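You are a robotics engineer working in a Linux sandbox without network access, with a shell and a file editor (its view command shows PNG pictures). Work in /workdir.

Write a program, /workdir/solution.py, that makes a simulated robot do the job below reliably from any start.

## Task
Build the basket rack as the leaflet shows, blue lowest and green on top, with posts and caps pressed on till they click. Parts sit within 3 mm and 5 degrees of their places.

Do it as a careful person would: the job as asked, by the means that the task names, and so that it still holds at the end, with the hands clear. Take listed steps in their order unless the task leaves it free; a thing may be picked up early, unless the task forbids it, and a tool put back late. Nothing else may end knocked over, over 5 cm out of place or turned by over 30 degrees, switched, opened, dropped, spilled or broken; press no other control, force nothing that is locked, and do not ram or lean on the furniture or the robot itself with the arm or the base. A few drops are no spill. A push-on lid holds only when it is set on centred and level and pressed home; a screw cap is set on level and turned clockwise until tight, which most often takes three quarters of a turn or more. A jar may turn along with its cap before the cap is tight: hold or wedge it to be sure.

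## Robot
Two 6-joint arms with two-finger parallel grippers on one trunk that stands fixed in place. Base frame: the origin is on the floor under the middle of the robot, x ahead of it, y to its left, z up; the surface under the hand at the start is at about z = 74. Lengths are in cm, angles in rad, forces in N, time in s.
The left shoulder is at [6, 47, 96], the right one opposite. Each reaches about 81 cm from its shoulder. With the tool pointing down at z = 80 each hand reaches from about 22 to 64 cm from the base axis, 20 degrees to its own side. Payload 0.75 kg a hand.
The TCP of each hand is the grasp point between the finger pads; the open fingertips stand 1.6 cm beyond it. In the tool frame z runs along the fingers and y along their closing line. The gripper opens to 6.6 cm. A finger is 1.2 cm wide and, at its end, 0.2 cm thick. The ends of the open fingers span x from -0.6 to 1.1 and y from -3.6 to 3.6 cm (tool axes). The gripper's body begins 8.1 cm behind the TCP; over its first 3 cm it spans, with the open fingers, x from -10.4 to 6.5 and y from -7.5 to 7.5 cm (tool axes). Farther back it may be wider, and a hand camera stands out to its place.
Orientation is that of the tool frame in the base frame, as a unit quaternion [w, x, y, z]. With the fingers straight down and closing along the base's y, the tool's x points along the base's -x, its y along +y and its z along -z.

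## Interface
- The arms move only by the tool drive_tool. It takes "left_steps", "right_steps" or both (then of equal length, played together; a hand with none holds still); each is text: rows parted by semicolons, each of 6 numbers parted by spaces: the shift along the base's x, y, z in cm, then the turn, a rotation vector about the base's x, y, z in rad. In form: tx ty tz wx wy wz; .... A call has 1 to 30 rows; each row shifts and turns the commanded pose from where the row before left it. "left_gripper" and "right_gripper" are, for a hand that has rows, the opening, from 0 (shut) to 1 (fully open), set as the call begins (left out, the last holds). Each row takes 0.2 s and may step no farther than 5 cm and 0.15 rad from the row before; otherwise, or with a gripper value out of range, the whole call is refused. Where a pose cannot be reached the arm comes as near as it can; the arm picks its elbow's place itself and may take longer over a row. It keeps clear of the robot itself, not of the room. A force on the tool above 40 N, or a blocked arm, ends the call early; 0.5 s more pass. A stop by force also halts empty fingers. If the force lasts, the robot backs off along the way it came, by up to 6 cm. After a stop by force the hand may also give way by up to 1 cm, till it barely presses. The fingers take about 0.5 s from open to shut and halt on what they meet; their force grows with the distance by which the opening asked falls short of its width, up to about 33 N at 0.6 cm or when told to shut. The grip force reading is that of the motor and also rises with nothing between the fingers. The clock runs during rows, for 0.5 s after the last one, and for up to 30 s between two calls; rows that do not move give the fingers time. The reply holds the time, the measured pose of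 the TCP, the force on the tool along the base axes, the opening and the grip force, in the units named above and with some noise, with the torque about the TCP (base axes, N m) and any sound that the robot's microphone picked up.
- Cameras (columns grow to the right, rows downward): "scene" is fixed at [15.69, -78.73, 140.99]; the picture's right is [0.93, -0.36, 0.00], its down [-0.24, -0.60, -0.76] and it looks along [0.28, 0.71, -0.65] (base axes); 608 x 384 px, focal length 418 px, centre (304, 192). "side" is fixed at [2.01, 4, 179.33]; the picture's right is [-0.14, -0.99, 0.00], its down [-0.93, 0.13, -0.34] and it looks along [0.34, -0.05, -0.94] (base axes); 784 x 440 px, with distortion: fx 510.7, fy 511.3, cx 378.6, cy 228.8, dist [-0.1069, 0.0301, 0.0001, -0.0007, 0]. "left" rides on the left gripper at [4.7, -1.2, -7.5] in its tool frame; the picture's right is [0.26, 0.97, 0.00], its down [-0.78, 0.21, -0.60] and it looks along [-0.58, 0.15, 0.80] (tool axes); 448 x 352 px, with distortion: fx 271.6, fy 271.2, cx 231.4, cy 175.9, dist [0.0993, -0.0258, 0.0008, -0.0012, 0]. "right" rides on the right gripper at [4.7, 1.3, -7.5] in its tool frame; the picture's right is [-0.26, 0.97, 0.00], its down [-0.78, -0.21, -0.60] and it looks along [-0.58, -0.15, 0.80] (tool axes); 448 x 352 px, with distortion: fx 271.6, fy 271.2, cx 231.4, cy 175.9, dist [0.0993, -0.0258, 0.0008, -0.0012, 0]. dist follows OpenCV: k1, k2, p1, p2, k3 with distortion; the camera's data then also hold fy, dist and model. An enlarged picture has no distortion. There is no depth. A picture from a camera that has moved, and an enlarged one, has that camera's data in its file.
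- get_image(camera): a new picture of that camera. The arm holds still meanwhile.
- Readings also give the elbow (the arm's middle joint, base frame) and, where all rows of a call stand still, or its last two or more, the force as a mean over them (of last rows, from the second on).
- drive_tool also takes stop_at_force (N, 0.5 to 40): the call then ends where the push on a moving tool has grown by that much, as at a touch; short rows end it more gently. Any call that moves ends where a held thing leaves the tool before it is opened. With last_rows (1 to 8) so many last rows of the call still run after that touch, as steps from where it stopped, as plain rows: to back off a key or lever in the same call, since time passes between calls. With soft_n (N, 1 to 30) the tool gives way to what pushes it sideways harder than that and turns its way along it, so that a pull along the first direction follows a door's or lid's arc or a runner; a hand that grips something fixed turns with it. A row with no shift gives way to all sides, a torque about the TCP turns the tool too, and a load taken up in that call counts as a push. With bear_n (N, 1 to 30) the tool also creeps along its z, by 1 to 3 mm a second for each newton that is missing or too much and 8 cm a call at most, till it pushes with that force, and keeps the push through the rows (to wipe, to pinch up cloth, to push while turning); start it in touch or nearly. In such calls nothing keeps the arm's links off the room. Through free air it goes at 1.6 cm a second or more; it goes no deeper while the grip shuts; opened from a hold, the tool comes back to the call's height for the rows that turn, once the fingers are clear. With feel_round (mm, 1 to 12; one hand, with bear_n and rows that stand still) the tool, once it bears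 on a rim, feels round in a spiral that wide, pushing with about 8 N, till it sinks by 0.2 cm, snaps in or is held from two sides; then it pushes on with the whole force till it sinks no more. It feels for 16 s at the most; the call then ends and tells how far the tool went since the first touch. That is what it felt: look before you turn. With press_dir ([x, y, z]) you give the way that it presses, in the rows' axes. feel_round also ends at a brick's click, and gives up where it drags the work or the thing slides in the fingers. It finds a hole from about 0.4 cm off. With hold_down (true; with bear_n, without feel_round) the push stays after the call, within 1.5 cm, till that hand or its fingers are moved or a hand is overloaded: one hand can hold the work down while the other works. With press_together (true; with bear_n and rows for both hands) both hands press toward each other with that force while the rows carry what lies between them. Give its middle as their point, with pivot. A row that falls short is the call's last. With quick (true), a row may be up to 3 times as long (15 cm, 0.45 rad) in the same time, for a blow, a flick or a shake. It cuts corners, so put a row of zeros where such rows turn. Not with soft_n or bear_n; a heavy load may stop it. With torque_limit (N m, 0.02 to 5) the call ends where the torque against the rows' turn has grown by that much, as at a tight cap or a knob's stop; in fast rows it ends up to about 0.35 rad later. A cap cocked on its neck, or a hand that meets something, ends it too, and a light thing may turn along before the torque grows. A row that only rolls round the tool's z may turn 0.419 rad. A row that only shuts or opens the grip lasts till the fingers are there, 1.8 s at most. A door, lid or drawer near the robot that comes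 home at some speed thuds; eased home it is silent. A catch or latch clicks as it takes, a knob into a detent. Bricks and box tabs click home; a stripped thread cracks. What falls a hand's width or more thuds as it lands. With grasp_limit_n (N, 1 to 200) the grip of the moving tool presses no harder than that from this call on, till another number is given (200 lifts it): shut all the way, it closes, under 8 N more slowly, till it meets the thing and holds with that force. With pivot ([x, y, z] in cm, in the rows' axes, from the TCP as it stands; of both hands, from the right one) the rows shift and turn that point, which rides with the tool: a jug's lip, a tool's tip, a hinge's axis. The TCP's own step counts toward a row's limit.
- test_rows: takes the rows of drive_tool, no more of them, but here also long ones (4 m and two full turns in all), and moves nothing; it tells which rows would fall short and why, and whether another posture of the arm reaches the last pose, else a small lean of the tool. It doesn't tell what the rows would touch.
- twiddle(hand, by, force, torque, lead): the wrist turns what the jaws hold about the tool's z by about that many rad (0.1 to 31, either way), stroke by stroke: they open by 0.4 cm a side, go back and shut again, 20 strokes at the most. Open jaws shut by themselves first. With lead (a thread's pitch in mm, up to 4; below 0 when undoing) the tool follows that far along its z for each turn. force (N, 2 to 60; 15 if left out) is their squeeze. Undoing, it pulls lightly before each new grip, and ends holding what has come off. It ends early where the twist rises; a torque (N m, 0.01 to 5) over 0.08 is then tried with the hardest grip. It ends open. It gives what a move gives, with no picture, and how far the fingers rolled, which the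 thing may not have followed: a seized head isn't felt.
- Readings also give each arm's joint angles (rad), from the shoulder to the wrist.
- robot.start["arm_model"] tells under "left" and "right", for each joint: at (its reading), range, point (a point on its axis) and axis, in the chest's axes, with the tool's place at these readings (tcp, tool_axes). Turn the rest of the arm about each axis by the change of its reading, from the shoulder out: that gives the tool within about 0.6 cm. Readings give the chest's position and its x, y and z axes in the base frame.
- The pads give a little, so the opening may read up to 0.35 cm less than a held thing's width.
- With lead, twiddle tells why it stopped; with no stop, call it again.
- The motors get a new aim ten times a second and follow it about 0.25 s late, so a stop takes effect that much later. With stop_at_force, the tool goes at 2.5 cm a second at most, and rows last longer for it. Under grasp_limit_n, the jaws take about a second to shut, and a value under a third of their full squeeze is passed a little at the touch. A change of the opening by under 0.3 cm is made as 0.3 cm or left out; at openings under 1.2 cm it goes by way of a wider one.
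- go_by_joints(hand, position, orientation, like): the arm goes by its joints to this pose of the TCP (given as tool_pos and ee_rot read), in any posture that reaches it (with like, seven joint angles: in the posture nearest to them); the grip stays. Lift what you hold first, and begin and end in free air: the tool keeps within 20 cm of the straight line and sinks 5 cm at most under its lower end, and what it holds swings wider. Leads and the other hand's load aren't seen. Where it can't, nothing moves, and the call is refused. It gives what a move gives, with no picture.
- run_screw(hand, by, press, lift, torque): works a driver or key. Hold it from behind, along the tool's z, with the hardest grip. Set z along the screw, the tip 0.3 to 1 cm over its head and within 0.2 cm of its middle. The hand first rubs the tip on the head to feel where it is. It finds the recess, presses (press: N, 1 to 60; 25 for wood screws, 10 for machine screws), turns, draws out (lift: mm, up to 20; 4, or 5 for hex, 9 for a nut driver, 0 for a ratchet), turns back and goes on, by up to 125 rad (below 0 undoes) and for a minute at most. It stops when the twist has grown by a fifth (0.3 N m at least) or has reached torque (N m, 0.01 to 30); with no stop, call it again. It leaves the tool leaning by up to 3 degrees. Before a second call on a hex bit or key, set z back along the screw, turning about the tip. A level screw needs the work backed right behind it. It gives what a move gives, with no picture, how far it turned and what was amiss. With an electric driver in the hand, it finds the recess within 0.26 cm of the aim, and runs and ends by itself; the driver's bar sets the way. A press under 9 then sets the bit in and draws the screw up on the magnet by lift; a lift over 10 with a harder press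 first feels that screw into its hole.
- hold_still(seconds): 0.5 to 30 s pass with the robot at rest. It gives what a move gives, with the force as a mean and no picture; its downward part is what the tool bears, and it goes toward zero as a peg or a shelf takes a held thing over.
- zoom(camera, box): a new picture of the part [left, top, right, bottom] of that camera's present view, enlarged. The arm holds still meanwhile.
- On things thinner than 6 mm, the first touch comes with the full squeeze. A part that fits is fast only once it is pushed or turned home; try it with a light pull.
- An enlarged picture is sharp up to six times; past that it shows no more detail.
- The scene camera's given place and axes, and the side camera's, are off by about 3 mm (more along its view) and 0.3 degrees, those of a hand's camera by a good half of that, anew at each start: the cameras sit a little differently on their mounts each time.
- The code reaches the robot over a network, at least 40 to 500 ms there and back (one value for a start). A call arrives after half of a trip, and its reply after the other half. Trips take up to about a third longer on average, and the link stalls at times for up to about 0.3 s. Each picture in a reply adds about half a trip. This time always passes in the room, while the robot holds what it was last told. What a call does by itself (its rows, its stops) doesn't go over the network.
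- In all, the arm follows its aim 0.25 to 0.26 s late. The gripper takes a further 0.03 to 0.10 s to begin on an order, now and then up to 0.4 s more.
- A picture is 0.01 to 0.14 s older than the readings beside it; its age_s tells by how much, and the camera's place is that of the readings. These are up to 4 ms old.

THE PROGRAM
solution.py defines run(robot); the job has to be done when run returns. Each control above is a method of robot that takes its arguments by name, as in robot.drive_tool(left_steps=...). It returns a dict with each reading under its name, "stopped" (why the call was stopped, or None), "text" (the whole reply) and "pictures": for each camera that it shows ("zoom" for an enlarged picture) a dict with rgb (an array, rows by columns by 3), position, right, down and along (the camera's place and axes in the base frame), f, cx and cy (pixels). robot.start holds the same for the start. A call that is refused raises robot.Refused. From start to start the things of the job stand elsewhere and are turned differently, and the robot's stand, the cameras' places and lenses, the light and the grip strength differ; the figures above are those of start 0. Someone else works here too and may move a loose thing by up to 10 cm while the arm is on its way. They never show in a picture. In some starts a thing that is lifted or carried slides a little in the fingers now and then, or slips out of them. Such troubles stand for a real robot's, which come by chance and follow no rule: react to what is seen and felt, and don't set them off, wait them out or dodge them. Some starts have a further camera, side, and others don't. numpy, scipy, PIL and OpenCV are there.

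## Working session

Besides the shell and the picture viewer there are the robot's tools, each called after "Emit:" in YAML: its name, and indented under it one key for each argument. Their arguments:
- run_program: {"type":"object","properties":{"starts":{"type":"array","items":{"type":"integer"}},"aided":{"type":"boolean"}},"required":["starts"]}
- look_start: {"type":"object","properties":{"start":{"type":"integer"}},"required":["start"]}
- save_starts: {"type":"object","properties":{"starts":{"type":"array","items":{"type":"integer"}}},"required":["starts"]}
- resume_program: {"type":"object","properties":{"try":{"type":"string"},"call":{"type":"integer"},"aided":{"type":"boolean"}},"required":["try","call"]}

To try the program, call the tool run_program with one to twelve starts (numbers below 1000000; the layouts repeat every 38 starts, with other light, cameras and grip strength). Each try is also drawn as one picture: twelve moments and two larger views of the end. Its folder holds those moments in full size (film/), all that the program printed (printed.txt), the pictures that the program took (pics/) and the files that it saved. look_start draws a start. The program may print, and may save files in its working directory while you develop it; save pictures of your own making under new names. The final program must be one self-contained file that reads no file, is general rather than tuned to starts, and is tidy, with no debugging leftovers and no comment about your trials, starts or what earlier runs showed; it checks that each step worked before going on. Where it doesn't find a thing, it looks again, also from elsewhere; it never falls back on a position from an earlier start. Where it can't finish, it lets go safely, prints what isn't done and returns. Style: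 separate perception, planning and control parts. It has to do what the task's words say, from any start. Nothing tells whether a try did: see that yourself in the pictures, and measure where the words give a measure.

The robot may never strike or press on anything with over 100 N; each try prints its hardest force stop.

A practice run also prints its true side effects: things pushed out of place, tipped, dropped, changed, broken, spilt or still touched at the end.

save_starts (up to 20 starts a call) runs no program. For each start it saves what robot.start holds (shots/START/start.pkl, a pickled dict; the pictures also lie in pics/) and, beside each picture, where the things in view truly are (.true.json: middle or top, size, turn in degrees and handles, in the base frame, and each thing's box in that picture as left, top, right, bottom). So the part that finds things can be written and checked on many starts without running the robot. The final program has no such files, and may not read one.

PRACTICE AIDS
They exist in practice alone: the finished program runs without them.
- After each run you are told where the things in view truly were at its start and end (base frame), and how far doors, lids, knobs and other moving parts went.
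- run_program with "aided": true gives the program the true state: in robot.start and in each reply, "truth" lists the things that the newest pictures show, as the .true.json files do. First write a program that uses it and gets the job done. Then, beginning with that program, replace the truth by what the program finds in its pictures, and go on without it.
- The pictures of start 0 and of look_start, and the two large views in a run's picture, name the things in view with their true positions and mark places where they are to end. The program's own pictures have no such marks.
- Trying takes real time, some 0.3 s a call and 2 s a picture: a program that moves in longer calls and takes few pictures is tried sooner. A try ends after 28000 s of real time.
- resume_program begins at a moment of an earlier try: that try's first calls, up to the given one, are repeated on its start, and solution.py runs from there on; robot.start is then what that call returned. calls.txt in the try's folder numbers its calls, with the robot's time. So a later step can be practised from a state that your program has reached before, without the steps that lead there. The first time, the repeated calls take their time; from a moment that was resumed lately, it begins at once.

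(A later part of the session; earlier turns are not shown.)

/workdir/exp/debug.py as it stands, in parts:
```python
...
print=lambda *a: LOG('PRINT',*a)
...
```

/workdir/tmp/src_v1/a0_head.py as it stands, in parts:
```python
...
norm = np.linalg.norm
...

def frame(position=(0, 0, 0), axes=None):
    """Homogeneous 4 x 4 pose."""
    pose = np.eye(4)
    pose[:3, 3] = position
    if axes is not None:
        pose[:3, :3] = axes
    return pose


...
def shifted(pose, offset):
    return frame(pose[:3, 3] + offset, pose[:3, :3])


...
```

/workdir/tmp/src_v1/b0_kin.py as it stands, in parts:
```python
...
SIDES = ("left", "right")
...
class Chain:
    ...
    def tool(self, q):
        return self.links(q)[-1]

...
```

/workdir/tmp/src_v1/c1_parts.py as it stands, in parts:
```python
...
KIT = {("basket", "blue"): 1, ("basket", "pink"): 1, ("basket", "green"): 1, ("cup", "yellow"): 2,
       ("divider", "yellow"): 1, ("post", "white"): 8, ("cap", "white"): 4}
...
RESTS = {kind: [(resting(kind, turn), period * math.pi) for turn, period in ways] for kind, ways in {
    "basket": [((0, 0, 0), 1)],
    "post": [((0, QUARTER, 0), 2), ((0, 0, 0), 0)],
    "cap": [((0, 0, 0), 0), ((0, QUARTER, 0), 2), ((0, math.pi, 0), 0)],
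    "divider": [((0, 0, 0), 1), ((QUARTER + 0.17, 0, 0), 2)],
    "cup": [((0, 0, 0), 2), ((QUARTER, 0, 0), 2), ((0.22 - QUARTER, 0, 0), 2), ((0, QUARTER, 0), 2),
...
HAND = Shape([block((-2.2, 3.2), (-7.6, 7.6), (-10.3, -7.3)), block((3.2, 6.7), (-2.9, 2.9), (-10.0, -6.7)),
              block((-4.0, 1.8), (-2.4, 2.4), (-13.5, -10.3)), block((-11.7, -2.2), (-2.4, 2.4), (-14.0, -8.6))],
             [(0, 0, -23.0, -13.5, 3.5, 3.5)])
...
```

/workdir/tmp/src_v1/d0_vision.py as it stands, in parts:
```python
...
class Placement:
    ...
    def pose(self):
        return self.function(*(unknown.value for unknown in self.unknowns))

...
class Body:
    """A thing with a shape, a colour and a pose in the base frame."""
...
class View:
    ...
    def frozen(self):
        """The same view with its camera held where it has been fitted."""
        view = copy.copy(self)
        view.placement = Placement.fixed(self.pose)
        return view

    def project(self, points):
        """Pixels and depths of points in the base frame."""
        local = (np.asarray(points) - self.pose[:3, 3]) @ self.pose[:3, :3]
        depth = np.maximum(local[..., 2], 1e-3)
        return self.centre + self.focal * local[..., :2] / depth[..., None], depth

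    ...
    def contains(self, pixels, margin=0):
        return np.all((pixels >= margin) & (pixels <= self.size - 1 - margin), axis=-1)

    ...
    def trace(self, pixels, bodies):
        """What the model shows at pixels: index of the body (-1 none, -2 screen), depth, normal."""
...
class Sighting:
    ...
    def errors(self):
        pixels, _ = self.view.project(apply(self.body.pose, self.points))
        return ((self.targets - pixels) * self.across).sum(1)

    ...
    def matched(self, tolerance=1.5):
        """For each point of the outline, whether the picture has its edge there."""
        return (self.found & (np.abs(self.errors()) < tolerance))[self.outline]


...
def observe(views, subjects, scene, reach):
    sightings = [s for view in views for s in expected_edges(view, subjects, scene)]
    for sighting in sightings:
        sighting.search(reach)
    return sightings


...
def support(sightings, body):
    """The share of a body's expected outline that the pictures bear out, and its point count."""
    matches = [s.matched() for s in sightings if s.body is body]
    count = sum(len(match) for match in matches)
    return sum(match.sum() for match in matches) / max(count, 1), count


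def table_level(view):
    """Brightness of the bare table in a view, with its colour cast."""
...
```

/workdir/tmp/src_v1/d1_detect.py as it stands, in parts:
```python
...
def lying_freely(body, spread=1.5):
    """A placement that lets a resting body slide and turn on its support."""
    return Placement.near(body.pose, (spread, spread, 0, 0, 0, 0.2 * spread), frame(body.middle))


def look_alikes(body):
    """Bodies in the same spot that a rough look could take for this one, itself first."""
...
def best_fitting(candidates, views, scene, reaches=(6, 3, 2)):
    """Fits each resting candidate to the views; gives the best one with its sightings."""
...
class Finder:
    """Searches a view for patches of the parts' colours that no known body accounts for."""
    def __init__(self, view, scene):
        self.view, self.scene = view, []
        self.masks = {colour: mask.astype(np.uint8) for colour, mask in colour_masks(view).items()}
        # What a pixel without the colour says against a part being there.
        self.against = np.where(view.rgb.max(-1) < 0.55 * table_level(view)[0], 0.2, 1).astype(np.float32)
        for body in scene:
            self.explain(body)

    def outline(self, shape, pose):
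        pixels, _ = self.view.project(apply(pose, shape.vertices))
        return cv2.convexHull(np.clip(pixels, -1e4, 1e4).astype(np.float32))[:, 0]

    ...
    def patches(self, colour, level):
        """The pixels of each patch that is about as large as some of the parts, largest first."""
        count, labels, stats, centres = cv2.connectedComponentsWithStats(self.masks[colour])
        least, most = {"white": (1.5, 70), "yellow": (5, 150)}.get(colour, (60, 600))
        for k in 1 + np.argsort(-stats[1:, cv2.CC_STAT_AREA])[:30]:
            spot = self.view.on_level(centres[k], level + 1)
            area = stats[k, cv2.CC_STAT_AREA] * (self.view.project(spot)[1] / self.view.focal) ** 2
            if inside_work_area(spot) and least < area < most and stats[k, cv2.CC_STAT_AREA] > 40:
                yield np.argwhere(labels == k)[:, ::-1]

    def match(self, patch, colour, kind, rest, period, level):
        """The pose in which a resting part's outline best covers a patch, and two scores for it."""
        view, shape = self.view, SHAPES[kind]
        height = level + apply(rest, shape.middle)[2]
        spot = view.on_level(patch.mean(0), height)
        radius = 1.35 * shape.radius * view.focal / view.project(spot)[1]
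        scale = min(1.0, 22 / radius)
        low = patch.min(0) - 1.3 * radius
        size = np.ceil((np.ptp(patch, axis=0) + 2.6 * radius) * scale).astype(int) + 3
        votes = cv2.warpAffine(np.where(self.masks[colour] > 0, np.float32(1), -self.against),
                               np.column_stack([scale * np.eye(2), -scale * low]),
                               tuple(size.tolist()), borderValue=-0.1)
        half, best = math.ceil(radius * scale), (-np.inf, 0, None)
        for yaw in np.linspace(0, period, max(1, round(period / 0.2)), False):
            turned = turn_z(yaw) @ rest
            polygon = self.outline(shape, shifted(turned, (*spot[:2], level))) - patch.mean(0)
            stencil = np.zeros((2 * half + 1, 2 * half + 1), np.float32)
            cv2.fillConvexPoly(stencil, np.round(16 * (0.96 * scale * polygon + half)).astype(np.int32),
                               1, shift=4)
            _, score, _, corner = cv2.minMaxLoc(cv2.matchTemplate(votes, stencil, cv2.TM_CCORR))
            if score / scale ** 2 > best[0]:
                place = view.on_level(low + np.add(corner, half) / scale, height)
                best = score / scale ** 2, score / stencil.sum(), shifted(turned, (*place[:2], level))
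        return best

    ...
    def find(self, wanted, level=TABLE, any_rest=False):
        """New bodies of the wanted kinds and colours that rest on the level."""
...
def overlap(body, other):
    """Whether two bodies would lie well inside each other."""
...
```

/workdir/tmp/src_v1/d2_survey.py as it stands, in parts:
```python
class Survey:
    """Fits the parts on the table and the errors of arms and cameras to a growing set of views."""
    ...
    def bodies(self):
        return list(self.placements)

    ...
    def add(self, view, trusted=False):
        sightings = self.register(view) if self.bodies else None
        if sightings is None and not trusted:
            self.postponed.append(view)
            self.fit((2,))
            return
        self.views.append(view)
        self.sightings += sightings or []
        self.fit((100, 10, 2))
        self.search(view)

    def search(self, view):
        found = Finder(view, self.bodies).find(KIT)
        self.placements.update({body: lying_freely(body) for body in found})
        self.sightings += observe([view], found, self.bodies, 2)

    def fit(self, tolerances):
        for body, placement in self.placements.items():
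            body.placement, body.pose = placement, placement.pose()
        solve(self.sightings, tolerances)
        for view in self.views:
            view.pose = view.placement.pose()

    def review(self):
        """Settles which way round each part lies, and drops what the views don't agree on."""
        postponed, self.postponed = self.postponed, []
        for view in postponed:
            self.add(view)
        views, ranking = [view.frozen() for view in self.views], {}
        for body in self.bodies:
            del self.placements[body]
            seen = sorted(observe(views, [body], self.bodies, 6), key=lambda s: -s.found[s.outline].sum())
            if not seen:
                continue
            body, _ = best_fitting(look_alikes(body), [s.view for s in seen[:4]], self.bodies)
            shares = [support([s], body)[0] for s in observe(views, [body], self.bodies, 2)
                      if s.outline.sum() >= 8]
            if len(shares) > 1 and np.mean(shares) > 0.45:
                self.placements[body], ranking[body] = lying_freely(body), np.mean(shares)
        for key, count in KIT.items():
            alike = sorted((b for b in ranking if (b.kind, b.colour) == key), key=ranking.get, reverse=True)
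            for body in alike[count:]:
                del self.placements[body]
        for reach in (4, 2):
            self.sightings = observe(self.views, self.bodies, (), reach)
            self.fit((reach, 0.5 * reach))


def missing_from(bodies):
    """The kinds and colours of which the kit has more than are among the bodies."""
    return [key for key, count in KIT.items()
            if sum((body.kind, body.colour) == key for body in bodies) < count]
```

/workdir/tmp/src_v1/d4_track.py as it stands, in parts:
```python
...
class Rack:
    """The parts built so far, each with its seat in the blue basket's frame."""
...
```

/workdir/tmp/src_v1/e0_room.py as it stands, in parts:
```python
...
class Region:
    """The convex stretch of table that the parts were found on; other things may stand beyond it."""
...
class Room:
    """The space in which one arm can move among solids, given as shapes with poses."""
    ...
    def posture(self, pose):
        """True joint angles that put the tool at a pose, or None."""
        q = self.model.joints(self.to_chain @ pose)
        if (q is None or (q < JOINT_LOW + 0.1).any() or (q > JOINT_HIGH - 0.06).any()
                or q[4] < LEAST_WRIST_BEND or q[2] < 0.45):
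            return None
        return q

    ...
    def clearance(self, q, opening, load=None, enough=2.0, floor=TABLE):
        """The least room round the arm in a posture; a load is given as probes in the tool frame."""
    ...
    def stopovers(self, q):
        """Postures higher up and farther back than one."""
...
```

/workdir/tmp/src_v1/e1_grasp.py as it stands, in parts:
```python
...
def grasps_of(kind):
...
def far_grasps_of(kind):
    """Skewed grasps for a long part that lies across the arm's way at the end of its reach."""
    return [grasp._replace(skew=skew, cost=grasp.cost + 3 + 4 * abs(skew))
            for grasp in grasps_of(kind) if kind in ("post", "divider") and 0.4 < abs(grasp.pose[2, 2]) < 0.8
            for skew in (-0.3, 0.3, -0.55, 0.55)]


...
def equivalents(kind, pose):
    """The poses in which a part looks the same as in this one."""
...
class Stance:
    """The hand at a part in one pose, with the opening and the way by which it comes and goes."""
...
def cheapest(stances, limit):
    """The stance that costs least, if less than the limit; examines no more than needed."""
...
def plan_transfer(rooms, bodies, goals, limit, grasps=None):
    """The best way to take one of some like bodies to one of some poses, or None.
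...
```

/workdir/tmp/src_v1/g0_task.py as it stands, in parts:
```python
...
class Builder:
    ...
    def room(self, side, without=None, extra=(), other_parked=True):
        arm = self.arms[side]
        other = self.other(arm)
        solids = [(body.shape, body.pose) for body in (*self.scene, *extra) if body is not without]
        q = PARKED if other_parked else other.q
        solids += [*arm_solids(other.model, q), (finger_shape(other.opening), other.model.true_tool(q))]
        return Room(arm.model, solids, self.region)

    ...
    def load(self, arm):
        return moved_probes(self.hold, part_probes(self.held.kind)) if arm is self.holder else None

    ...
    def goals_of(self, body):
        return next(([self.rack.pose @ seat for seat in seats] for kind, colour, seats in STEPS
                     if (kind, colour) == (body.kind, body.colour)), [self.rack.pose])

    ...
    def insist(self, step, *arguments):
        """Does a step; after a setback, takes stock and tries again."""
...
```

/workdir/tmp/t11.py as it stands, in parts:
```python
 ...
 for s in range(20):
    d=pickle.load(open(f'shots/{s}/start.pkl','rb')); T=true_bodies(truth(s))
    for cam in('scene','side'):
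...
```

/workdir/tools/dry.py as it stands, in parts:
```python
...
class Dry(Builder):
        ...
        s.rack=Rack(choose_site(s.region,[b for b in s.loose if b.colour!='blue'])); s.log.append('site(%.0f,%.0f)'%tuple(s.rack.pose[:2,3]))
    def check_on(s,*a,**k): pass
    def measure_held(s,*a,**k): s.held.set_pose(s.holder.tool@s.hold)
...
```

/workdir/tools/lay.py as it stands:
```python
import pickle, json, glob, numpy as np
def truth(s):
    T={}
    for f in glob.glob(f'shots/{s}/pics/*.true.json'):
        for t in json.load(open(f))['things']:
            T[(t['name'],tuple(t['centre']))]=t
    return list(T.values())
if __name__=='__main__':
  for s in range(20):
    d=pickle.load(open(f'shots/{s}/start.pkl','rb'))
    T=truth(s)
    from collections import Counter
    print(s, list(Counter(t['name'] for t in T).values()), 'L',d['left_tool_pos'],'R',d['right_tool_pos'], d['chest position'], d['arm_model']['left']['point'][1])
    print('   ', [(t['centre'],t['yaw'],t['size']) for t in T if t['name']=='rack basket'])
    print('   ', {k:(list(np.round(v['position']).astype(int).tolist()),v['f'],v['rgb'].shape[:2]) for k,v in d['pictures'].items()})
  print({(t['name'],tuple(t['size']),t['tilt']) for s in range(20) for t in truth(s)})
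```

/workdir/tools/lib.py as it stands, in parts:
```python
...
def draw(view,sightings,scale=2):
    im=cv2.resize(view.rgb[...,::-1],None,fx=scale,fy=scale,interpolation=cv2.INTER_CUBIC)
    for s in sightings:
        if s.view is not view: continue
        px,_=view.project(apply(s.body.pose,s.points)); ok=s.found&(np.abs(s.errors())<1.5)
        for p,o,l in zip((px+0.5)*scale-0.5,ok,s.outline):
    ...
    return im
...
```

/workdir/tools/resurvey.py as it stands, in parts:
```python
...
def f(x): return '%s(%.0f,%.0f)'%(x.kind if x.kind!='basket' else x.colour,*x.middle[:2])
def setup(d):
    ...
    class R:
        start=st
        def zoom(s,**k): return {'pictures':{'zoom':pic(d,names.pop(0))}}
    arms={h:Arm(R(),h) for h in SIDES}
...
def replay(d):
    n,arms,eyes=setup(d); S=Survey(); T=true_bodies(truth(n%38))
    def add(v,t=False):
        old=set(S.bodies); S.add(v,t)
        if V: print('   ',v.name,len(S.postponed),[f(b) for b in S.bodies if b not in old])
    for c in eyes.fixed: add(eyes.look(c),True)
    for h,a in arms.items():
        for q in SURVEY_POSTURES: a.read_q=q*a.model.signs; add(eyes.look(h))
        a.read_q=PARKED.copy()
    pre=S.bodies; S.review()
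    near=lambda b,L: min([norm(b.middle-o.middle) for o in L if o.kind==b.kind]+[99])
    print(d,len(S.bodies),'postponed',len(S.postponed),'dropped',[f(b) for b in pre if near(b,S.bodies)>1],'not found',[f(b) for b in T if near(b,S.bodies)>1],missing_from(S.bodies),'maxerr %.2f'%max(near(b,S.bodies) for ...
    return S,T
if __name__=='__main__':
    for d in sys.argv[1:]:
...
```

View /workdir/tmp/m.png

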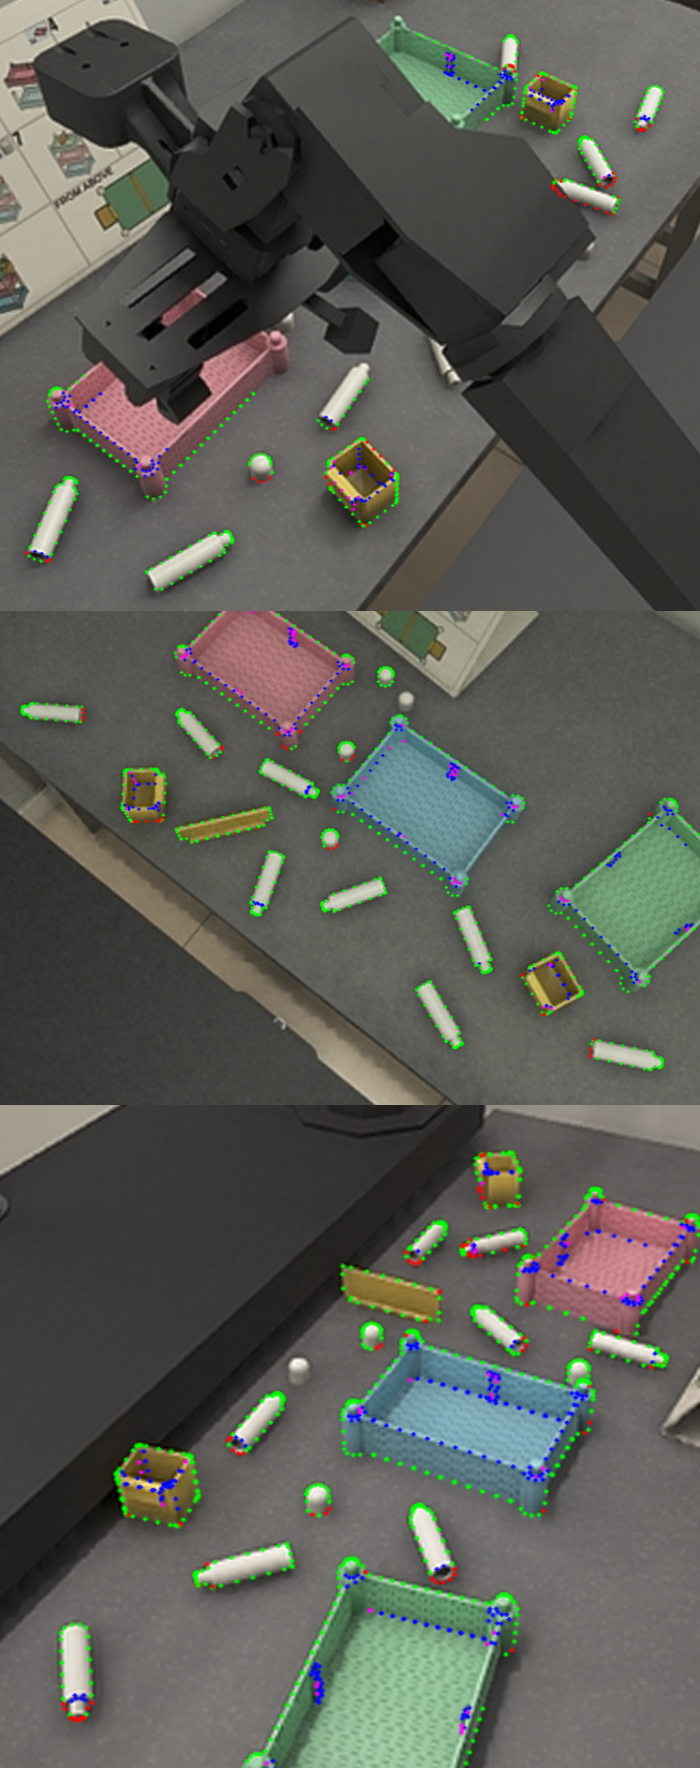

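```bash
cd /workdir; cat > tmp/t20.py <<'EOF'
exec(open('tools/resurvey.py').read().split("if __name__")[0])
for s,c in ((9,(22.5,0.6,75.8)),(4,(62.5,4,75.8))):
    S,T=replay(f'runs/014_start{s}')
    for v in S.views:
        px,d=v.project(np.array(c))
        if not v.contains(px) or v.trace(px[None],S.bodies)[0][0]!=-1: continue
        F=Finder(v,S.bodies); r=int(2.5*v.focal/d); x,y=px.astype(int); sl=np.s_[max(y-r,0):y+r,max(x-r,0):x+r]
        P=[p for p in F.patches('white',74) if norm(p.mean(0)-px)<r]
        print('  ',v.name,'table %.0f local %.0f max %.0f'%(table_level(v)[0],np.median(v.rgb[sl].mean(-1)),v.rgb[sl].mean(-1).max()),'px',F.masks['white'][sl].sum(),'area %.1f'%(F.masks['white'][sl].sum()*(d/v.focal)**2),['%.2f'%F.match(p,'white','cap',*RESTS['cap'][0],74)[1] for p in P])
for s in range(20):
    d=pickle.load(open(f'shots/{s}/start.pkl','rb')); print(s,{k:np.round(v['position']).astype(int).tolist() for k,v in d['pictures'].items() if k in('scene','side')},end='; ')
EOF
python tmp/t20.py | cut -c1-1330
```

```text
runs/014_start9 17 postponed 0 dropped ['post(73,-53)', 'post(75,9)', 'post(75,-53)', 'cap(73,-42)'] not found ['cap(22,1)'] [('cap', 'white')] maxerr 0.29
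   scene table 104 local 98 max 243 px 41 area 3.2 ['0.14']
   side table 110 local 90 max 252 px 23 area 2.2 []
   left table 93 local 93 max 206 px 138 area 2.5 ['0.00']
   right table 97 local 93 max 224 px 162 area 3.0 ['0.25']
runs/014_start4 17 postponed 0 dropped ['post(70,4)'] not found [] [('cap', 'white')] maxerr 0.30
   scene table 102 local 92 max 242 px 32 area 2.5 []
   side table 89 local 78 max 197 px 40 area 3.2 []
   left table 99 local 101 max 240 px 189 area 3.3 ['0.29']
   left table 102 local 96 max 228 px 156 area 2.9 ['0.25']
   right table 107 local 99 max 234 px 181 area 3.5 ['0.31']
   right table 96 local 86 max 209 px 150 area 3.2 ['0.28']
0 {'scene': [16, -79, 141], 'side': [2, 4, 179]}; 1 {'scene': [77, -100, 168], 'side': [9, -12, 185]}; 2 {'scene': [-17, -93, 190], 'side': [83, -84, 156]}; 3 {'scene': [82, 65, 160], 'side': [2, 66, 161]}; 4 {'scene': [58, -108, 177], 'side': [13, -24, 189]}; 5 {'scene': [84, -66, 163], 'side': [-9, -79, 201]}; 6 {'scene': [71, 58, 164], 'side': [18, -66, 164]}; 7 {'scene': [-28, -47, 150], 'side': [62, -81, 150]}; 8 {'scene': [77, -73, 156], 'side': [-30, -88, 228]}; 9 {'scene': [-18, -60, 204], 'side': [73, -74, 145]}; 10 {'scene': [87, 57, 156], 'side': [-27, -72, 186]}; 11 {'scene': [-25, -61, 144], 'side': [84, -113, 161]}; 12 {'scene': [65, -79, 189], 'side': [-4, -71, 189]}; 13 {'scene': [74, 53, 166], 'side': [6, 6, 187]}; 14 {'scene': [14, -69, 157], 'side': [77, -66, 157]}; 15 {'scene': [76, 55, 167], 'side': [-31, -129, 205]}; 16 {'scene': [24, -93, 148], 'side': [-34, -71, 123]}; 17 {'scene': [23, -85, 153], 'side': [-22, -100, 229]}; 18 {'scene': [13, -84, 145], 'side': [-32, 51, 142]}; 19 {'scene': [-13, 0, 151], 'side': [73, -75, 144]}; 
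```

```bash
cd /workdir; python - <<'EOF'
p='src/d1_detect.py'; s=open(p).read()
s=s.replace('''        votes = cv2.warpAffine(np.where(self.masks[colour] > 0, np.float32(1), -self.against),
''','''        against = self.against * (0.5 if colour == "white" else 1)     # in shade, white is as grey as the table
        votes = cv2.warpAffine(np.where(self.masks[colour] > 0, np.float32(1), -against),
''')
s=s.replace('{"white": (1.5, 70)','{"white": (1.2, 70)').replace("stats[k, cv2.CC_STAT_AREA] > 40","stats[k, cv2.CC_STAT_AREA] > 25")
open(p,'w').write(s)
p='src/d2_survey.py'; s=open(p).read()
a=s.index('    def search('); b=s.index('    def fit(')
s=s[:a]+'''    def search(self, view, wanted):
        """Takes in the wanted parts that a view shows; what seemed a cap may be the end of a post."""
        doubt_caps = ("post", "white") in wanted
        known = [body for body in self.bodies if not (doubt_caps and body.kind == "cap")]
        found = [body for body in Finder(view, known).find(KIT if doubt_caps else wanted)
                 if body.kind != "cap" or not any(overlap(body, other) for other in self.bodies)]
        self.placements.update({body: lying_freely(body) for body in found})
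        self.sightings += observe([view], found, known, 2)

'''+s[b:]
s=s.replace("        self.search(view)\n","        self.search(view, KIT)\n")
a=s.index('    def review('); b=s.index('def missing_from')
s=s[:a]+'''    def review(self):
        """Goes over all views again, now that their places are known."""
        postponed, self.postponed = self.postponed, []
        for view in postponed:
            self.add(view)
        self.weed()
        for view in self.views[::-1]:
            count = len(self.bodies)
            self.search(view, missing_from(self.bodies))
            if len(self.bodies) > count:
                self.weed(self.bodies[count:])

    def weed(self, doubtful=None):
        """Settles which way round the doubtful parts lie, and drops what the views don't agree on."""
        views, ranking = [view.frozen() for view in self.views], {}
        for body in self.bodies:
            scene = [other for other in self.bodies if other is not body and not overlap(body, other)]
            if doubtful is None or body in doubtful:
                seen = sorted(observe(views, [body], scene, 6), key=lambda s: -s.found[s.outline].sum())
                body, _ = best_fitting(look_alikes(body), [s.view for s in seen[:4]], scene)
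            shares = [support([s], body)[0] for s in observe(views, [body], scene, 2) if s.outline.sum() >= 8]
            if len(shares) > 1 and np.mean(shares) > 0.5:
                ranking[body] = np.mean(shares) - 0.2 * (body.kind == "cap")
        self.placements = {}
        for body in sorted(ranking, key=ranking.get, reverse=True):
            if ((body.kind, body.colour) in missing_from(self.bodies)
                    and not any(overlap(body, other) for other in self.bodies)):
                self.placements[body] = lying_freely(body)
        for reach in (4, 2):
            self.sightings = observe(self.views, self.bodies, (), reach)
            self.fit((reach, 0.5 * reach))


'''+s[b:]
open(p,'w').write(s)
p='tools/resurvey.py'; s=open(p).read()
s=s.replace("pre=S.bodies; S.review()","pre=S.bodies; t0=time.time(); S.review(); t0=time.time()-t0")
s=s.replace("print(d,len(S.bodies),","print(d[5:],'%.1fs'%t0,len(S.bodies),'turned',[f(b) for b in S.bodies for t in T if b.kind==t.kind and norm(b.middle-t.middle)<1 and b.kind in('post','cup') and (b.pose[:3,:3]*t.pose[:3,:3]).sum(0)[2 if b.kind=='post' else 0]<.98],")
open(p,'w').write(s)
EOF
python tools/resurvey.py runs/014_start{3,4,5,6,7,8,9,11} > tmp/a.txt & python tools/resurvey.py runs/013_start{3,4,5,6,7,8,9,11} runs/012_start0 | cut -c1-220; wait; cut -c1-220 tmp/a.txt
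```

```text
013_start3 3.2s 17 turned [] postponed 0 dropped ['post(60,36)'] not found [] [('cap', 'white')] maxerr 0.51
013_start4 2.8s 18 turned [] postponed 0 dropped ['post(69,3)'] not found [] [] maxerr 0.36
013_start5 2.8s 18 turned [] postponed 0 dropped ['cap(49,-13)', 'cap(54,-20)'] not found [] [] maxerr 0.33
013_start6 3.0s 18 turned [] postponed 0 dropped ['post(76,39)', 'cap(51,-14)'] not found [] [] maxerr 0.38
013_start7 2.7s 18 turned ['post(53,11)'] postponed 0 dropped [] not found [] [] maxerr 0.24
013_start8 2.8s 18 turned [] postponed 0 dropped ['cap(37,41)', 'cap(21,-30)'] not found [] [] maxerr 0.73
013_start9 3.1s 18 turned ['cup(21,-21)'] postponed 0 dropped ['post(73,-53)', 'post(75,9)', 'post(76,-54)', 'post(62,29)', 'cap(27,11)'] not found [] [] maxerr 0.67
013_start11 2.9s 17 turned [] postponed 0 dropped [] not found ['cap(41,-5)'] [('cap', 'white')] maxerr 0.53
012_start0 3.0s 18 turned [] postponed 0 dropped ['post(81,-9)', 'post(77,-65)', 'post(19,-17)'] not found [] [] maxerr 0.37
014_start3 3.2s 17 turned [] postponed 0 dropped [] not found [] [('cap', 'white')] maxerr 0.52
014_start4 5.3s 8 turned [] postponed 0 dropped ['blue(52,-7)', 'green(60,-37)', 'cup(42,-33)', 'cup(31,23)', 'post(41,-45)', 'post(44,10)', 'cap(41,0)', 'cap(52,6)', 'post(69,4)', 'cap(64,4)'] not found ['blue(52,-7)', 
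014_start5 2.6s 18 turned [] postponed 0 dropped [] not found [] [] maxerr 0.34
014_start6 3.6s 18 turned [] postponed 0 dropped [] not found [] [] maxerr 0.41
014_start7 2.7s 18 turned ['post(53,11)'] postponed 0 dropped [] not found [] [] maxerr 0.27
014_start8 2.7s 18 turned [] postponed 0 dropped ['cap(37,41)'] not found [] [] maxerr 0.66
014_start9 3.1s 18 turned ['cup(21,-21)'] postponed 0 dropped ['post(73,-53)', 'post(75,9)', 'post(75,-53)', 'post(74,-44)', 'post(62,28)'] not found [] [] maxerr 0.70
014_start11 2.8s 18 turned [] postponed 0 dropped [] not found [] [] maxerr 0.51
```

```bash
cd /workdir; cat > tmp/t20.py <<'EOF'
exec(open('tools/resurvey.py').read().split("if __name__")[0])
_w=Survey.weed
def w(s,d=None):
    print('weed',d and [f(b) for b in d],len(s.bodies),' '.join('%s%.2f'%(v.name[0],np.concatenate([x.matched() for x in observe([v],s.bodies,(),2)]+[[0]]).mean()) for v in s.views)); _w(s,d)
Survey.weed=w
for d in ('014_start4','014_start3','013_start11','014_start9'):
    S,T=replay('runs/'+d)
    E=np.array([b.middle-t.middle for b in S.bodies for t in T if b.kind==t.kind and norm(b.middle-t.middle)<1]); print('   mean',E.mean(0),'sd',E.std(0))
    if d=='014_start3': mont_=[cv2.resize(draw(v,S.sightings,1),(340,267)) for v in S.views[1:17:2]]; cv2.imwrite('tmp/m.png',np.vstack([np.hstack(mont_[:4]),np.hstack(mont_[4:8])]))
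EOF
python tmp/t20.py | cut -c1-170
```

```text
weed None 18 s0.91 s0.91 l0.81 l0.85 l0.88 l0.82 l0.89 l0.80 l0.91 l0.89 r0.87 r0.94 r0.93 r0.92 r0.95 r0.86 r0.91 r0.22
weed ['cap(65,9)'] 18 s0.92 s0.86 l0.10 l0.15 l0.89 l0.05 l0.10 l0.32 l0.94 l0.24 r0.24 r0.09 r0.01 r0.93 r0.93 r0.14 r0.26 r0.94
weed ['blue(53,-8)', 'green(60,-37)', 'cup(43,-33)', 'cup(31,22)', 'post(42,-45)', 'post(45,9)'] 14 s0.59 s0.61 l0.33 l0.70 l0.78 l0.11 l0.12 l0.40 l0.76 l0.47 r0.13 r0.1
014_start4 5.8s 8 turned [] postponed 0 dropped ['blue(52,-7)', 'green(60,-37)', 'cup(42,-33)', 'cup(31,23)', 'post(41,-45)', 'post(44,10)', 'cap(41,0)', 'cap(52,6)', 'po
   mean [-0.11   0.055  0.   ] sd [0.03  0.093 0.   ]
weed None 21 s0.83 s0.84 l0.95 l0.93 l0.95 l0.81 l0.91 l0.92 l0.97 l0.82 r0.94 r0.86 r0.93 r0.92 r0.96 r0.93 r0.92 r0.05
014_start3 3.3s 17 turned [] postponed 0 dropped [] not found [] [('cap', 'white')] maxerr 0.52
   mean [ 0.374 -0.03   0.   ] sd [0.067 0.071 0.   ]
weed None 19 s0.84 s0.90 l0.91 l0.88 l0.84 l0.83 l0.82 l0.97 l0.94 l0.92 r0.97 r0.94 r0.99 r0.89 r0.93 r0.96 r0.89 r0.09
013_start11 3.1s 17 turned [] postponed 0 dropped [] not found ['cap(41,-5)'] [('cap', 'white')] maxerr 0.53
   mean [ 0.291 -0.043  0.   ] sd [0.08  0.063 0.   ]
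weed None 24 s0.85 s0.83 l0.69 l0.83 l0.97 l0.78 l0.82 l0.79 l0.88 l0.86 r0.94 r0.88 r0.99 r0.91 r0.73 r0.85 r0.92 r0.09
014_start9 3.5s 18 turned ['cup(21,-21)'] postponed 0 dropped ['post(73,-53)', 'post(75,9)', 'post(75,-53)', 'post(74,-44)', 'post(62,28)'] not found [] [] maxerr 0.70
   mean [0.225 0.047 0.   ] sd [0.077 0.183 0.   ]
```

View /workdir/tmp/m.png

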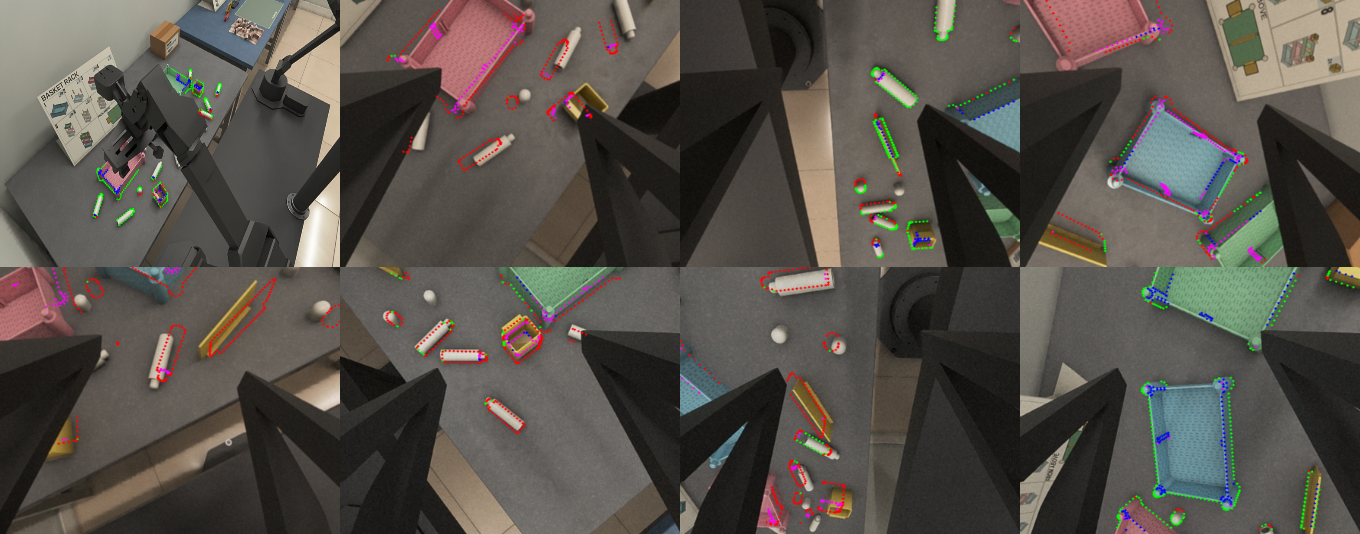

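```bash
cd /workdir; sed -i 's/        self.view, self.scene = view, \[\]/        self.view, self.scene = view.frozen(), []/' src/d1_detect.py
python tools/resurvey.py runs/014_start{3,4,5,6,7,8,9,11} > tmp/a.txt & python tools/resurvey.py runs/013_start{3,4,5,6,7,8,9,11} runs/012_start0 | sed 's/dropped.*not found//' | cut -c1-220; wait; sed 's/dropped.*not found//' tmp/a.txt | cut -c1-220
```

```text
013_start3 2.5s 18 turned [] postponed 0  [] [] maxerr 0.60
013_start4 2.6s 18 turned [] postponed 0  [] [] maxerr 0.36
013_start5 2.6s 18 turned [] postponed 0  [] [] maxerr 0.33
013_start6 2.6s 18 turned [] postponed 0  [] [] maxerr 0.45
013_start7 2.7s 18 turned ['post(53,11)'] postponed 0  [] [] maxerr 0.23
013_start8 2.7s 18 turned [] postponed 0  [] [] maxerr 0.66
013_start9 3.2s 18 turned [] postponed 0  [] [] maxerr 0.29
013_start11 2.8s 18 turned [] postponed 0  [] [] maxerr 0.48
012_start0 3.2s 18 turned [] postponed 0  [] [] maxerr 0.33
014_start3 2.7s 18 turned [] postponed 0  [] [] maxerr 0.63
014_start4 2.6s 18 turned [] postponed 0  [] [] maxerr 0.33
014_start5 2.5s 18 turned [] postponed 0  [] [] maxerr 0.36
014_start6 2.6s 18 turned [] postponed 0  [] [] maxerr 0.46
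014_start7 2.7s 18 turned ['post(53,11)'] postponed 0  [] [] maxerr 0.24
014_start8 2.7s 18 turned [] postponed 0  [] [] maxerr 0.66
014_start9 3.2s 18 turned [] postponed 0  [] [] maxerr 0.28
014_start11 2.8s 18 turned [] postponed 0  [] [] maxerr 0.50
```

```bash
cd /workdir; python - <<'EOF'
p='tools/dry.py'; s=open(p).read()
s=s.replace("if __name__=='__main__':","""def from_run(name,k=-1):
    d=pickle.load(open(f'/workdir/runs/{name}/state.pkl','rb')); st=list(d['states'].values())[k]; b=Dry(d['start'],[])
    b.loose=[Body(*x) for x in st['loose']]; b.rack=Rack(st['rack']); b.region=Region(b.loose); b.region.__dict__=st['region']
    for k,c,s in st['seats']: b.rack.add(Body(k,c,s),s)
    for h,a in b.arms.items(): a.model.errors.value[12:]=st['arms'][h]['e'][12:]
    b.survey=b.set_base=lambda:None
    return b
if __name__=='__main__':""")
s=s.replace("    def check_on(s","    def insist(s,step,*a): return step(*a)\n    def check_on(s")
open(p,'w').write(s)
EOF
cat > tmp/t21.py <<'EOF'
exec(open('tools/dry.py').read().split("if __name__")[0])
for name,kind in (('014_start4','cap'),('014_start5','post'),('014_start6','divider')):
    b=from_run(name); body=[x for x in b.loose if x.kind==kind][0]; print(name,f(body),body.pose[:3,2],[f(x) for x in b.loose])
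    for tag,rooms in (('all',b.room),('noregion',lambda h,x:Room(b.arms[h].model,[(o.shape,o.pose) for o in b.scene if o is not x])),('nosolids',lambda h,x:Room(b.arms[h].model,[(HAND,frame((0,0,0)))],b.region))):
        L=[]
        for h in SIDES:
            R=rooms(h,body)
            for g in grasps_of(kind)+far_grasps_of(kind):
                for p in equivalents(kind,body.pose): x=Stance(R,0,kind,p,g); x.cost+=g.cost; L.append(x)
        c=cheapest(L,20); print('  ',tag,c and (round(c.cost,1),c.room.model.side,c.tool[:3,2],c.q))
b=from_run('014_start7'); body=[x for x in b.loose if x.kind=='divider']
t=plan_transfer(b.room,body,b.goals_of(body[0]),12); st=t.pick; q=st.room.posture(shifted(st.tool,st.way)); R=b.room(t.side); print(t.cost,t.side,st.tool[:3,2],q,R.clearance(q,st.opening),[round(R.clearance(x,st.opening),1) for x in R.stopovers(q)])
EOF
python tmp/t21.py
```

```text
014_start4 cap(46,36) [0. 0. 1.] ['divider(34,12)', 'cup(42,-33)', 'cup(30,23)', 'cap(46,36)']
   all (np.float64(0.0), 'left', array([ 0.,  0., -1.]), array([-0.262,  0.555,  1.83 ,  0.001,  0.747,  0.03 ]))
   noregion (np.float64(0.0), 'left', array([ 0.,  0., -1.]), array([-0.262,  0.555,  1.83 ,  0.001,  0.747,  0.03 ]))
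   nosolids (np.float64(0.0), 'left', array([ 0.,  0., -1.]), array([-0.262,  0.555,  1.83 ,  0.001,  0.747,  0.03 ]))
014_start5 post(75,6) [ 0.12  -0.993  0.   ] ['green(59,-40)', 'cup(35,-31)', 'cup(34,22)', 'cap(36,37)', 'divider(44,28)', 'cap(42,-38)', 'cap(28,45)', 'cap(51,-20)', 'post(75,6)']
   all None
   noregion None
   nosolids None
014_start6 divider(67,-8) [0. 0. 1.] ['cup(36,22)', 'divider(67,-8)', 'cup(44,-28)']
   all None
   noregion None
   nosolids (np.float64(6.4), 'right', array([ 0.645,  0.177, -0.743]), array([ 0.668,  1.136,  0.803, -0.508,  0.566,  0.743]))Traceback (most recent call last):
  File "/workdir/tmp/t21.py", line 12, in <module>
    t=plan_transfer(b.room,body,b.goals_of(body[0]),12); st=t.pick; q=st.room.posture(shifted(st.tool,st.way)); R=b.room(t.side); print(t.cost,t.side,st.tool[:3,2],q,R.clearance(q,st.opening),[round(R.clearance(x,st.opening),1) for x in R.stopovers(q)])
                                                            ^^^^^^
AttributeError: 'NoneType' object has no attribute 'pick'
```

```bash
cd /workdir; cat > tools/misses.py <<'EOF'
import sys,glob,re
for d in sorted(glob.glob('/workdir/runs/%s_*'%sys.argv[1])):
    L=open(d+'/trace.txt').read().split('\n'); on=None
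    for i,l in enumerate(L):
        if ' pick T' in l: kind=re.search(r'<(\w+)',l).group(1)
        if 'seat_held <' in l: on=i
        elif on and '   lower' in l:
            if float(l.split()[-1])>=0.3 and (len(sys.argv)<3 or kind in sys.argv[2:]):
                print(d.split('/')[-1],kind,re.search(r'p\[.*?q\[.*?\]',L[on]).group(0))
                j=max(k for k in range(on,i) if 'fit_held' in L[k])
                for x in L[j:i+1]: print('   ',re.sub(r'\s+',' ',re.sub(r' \d+s c\d+','',x))[:140])
            on=None
EOF
python tools/misses.py 014 post | head -64
```

```text
014_start4 post p[30.  4. 83.] z[-0.8 -0.4 -0.5] q[-0.7  0.9  1.3 -1.   1.5 -0.9]
    [130] fit_held [0.88 0.98] scene:1.00/58 left:0.73/74 side:1.00/29 slid [-0. 0. 0.1 -0.1 -0.8 -0.1] rack [-0.1 0.1 -0.1 0. ]
    [130] seated_tool err mm/mrad [-0.4 -1.1 16.5 -4.1 -3.6 -3.8]
    [131] nudge [ 1.5 -0.1 -0.4 -7.6 -2.9 0.6] F0 [ 2. -2. 2.]
    [132] nudge [ 0.5 1.6 -3.9 9.4 -1.3 5.1] F0 [-1. 1. 0.]
    [133] nudge [ 0.3 0. -0.1 -1.1 -1.1 -5.9] F0 [-6. 5. 0.]
    [134] nudge [ 0.2 -0.8 1. -0.8 1.3 -0.1] F0 [-1. 2. 2.]
    [135] nudge [-0.1 -1.3 3.8 -7.1 0.9 2.1] F0 [ 3. -1. 5.]
    [136] nudge [ 0. -1.2 3.6 -4.3 1.6 4.8] F0 [ 5. -2. 9.]
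    [137] nudge [ 0. -1.1 3.4 -5.4 1. 3.9] F0 [1. 1. 9.]
    [137] lower 0.34
014_start4 post p[ 42. -14.  84.] z[ 0.  -0.9 -0.5] q[-0.9  1.   1.  -1.3  0.6  1.6]
    [261] fit_held [0.73 0.98] scene:0.45/71 left:0.36/101 side:0.11/28 slid [ 0.3 0.1 -0.3 0.2 -0.4 -0.4] rack [-0.2 0.4 -0. -0. ]
    [261] seated_tool err mm/mrad [ 0.1 0.3 18. 0.4 -2.2 -5.6]
    [262] nudge [ 1.1 1.5 0.2 -2.9 -5.3 2.4] F0 [ 9. -11. -5.]
    [263] nudge [ 0.1 -0.2 2.5 -2.7 -6.7 -3.4] F0 [-8. 9. 3.]
    [264] nudge [ 0.9 -0.8 0.9 1. -0.9 0.4] F0 [-8. 10. 3.]
    [265] nudge [ 0.4 -1.5 0.1 -6.1 -2.2 -2. ] F0 [-0. 1. 2.]
    [266] nudge [-0.2 -1. 0.3 -1.5 -5.1 -4.8] F0 [ 2. -1. 2.]
    [267] nudge [ 0.4 -0.9 4.2 -0.6 0.6 1.2] F0 [-5. 8. 7.]
    [268] nudge [ 0.5 -1.2 4.1 -4.8 4.1 3.6] F0 [-6. 8. 7.]
    [268] lower 0.41
014_start6 post p[47.  9. 83.] z[ 0.2 -0.9 -0.5] q[-0.5  0.7  1.8 -1.9  0.7 -0.8]
    [144] fit_held [0.89 0.98] scene:0.78/23 left:0.81/89 side:1.00/80 slid [ 0. -0. -0.1 0.2 0.5 0.4] rack [0.1 0.3 0. 0.1]
    [144] seated_tool err mm/mrad [ 1.1 -0.7 16.1 -1.3 -5.3 -1.4]
    [145] nudge [-0.4 -0.2 -1.2 0.6 -1.4 -5. ] F0 [ 0. -1. 1.]
    [146] nudge [ 0.4 0.3 0.9 0.9 -4.7 -0.3] F0 [ 0. -0. 3.]
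    [147] nudge [ 1.3 -0.2 3.7 -4.2 -5.6 1.9] F0 [-6. 3. 6.]
    [148] nudge [ 1.4 -0.9 3.4 -7. -11.7 -4. ] F0 [-6. 4. 6.]
    [148] lower 0.34
014_start6 post p[ 47. -11.  84.] z[ 0.7 -0.4 -0.6] q[ 1.   0.8  1.3 -1.   1.2  2. ]
    [232] fit_held [0.51 0.99] scene:0.00/30 right:0.19/150 side:0.00/62 slid [-0.2 -0.1 0.3 -0.5 0.4 0.6] rack [ 0.4 -0.5 -0. -0.2]
    [232] seated_tool err mm/mrad [-0.2 0.7 15.9 1.8 3.1 -0. ]
    [233] nudge [ 0.7 1.4 1.3 3.5 -2.1 5.1] F0 [1. 2. 3.]
    [234] nudge [ 0.9 1. 5.4 -0.9 -9.4 10.7] F0 [1. 3. 8.]
    [235] nudge [ 0.9 0.7 5.3 2.2 -8.2 5.1] F0 [-6. -7. 8.]
    [235] lower 0.53
014_start7 post p[38.  9. 84.] z[ 0.8  0.6 -0.2] q[-1.3  1.   1.2  1.1  1.7 -2.3]
    [146] fit_held [0.43 0.99] left:0.15/137 side:0.00/48 slid [-0.2 -0. -0.2 -0.1 0. 0.5] rack [-0.1 -0.1 -0.1 0.1]
    [146] seated_tool err mm/mrad [ 0.3 -1.1 16.3 -1.4 2.5 -1.5]
    [147] nudge [-0.1 0.1 -0.9 -3.6 -3.1 -0.2] F0 [ 0. -2. 2.]
    [148] nudge [ 1.1 -0.9 0.2 3.5 0.9 -0.7] F0 [-3. 9. 4.]
    [149] nudge [ 1.1 -1. 4.4 1.3 -0.4 0.6] F0 [-2. 5. 7.]
    [150] nudge [ 0.5 -1.1 3.7 3.1 -3.4 -3.2] F0 [ 0. -2. 9.]
    [150] lower 0.37
014_start9 post p[31. -7. 84.] z[ 0.5 -0.5 -0.6] q[ 1.3  0.9  1.2 -0.7  1.6  2.3]
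    [111] fit_held [0.56 0.98] scene:0.91/22 right:0.15/107 side:1.00/77 slid [-0.1 0. -0. 0.5 -0.5 -0.6] rack [ 0.3 0.1 -0.1 -0.3]
    [111] seated_tool err mm/mrad [-0.2 1.9 17. 1.6 -2.7 -0.9]
    [112] nudge [ 0.5 0.2 -0.2 -2.4 -1.5 -1. ] F0 [0. 2. 2.]
    [113] nudge [ 1. 0.4 0.3 0.4 -2.1 -1.9] F0 [-1. -0. 2.]
    [114] nudge [ 1.3 0.9 4.3 0.4 -4.1 3. ] F0 [-1. 1. 7.]
    [115] nudge [ 1.1 0.8 3.9 -1.9 -6. 7.5] F0 [-1. 4. 13.]
    [115] lower 0.39
```

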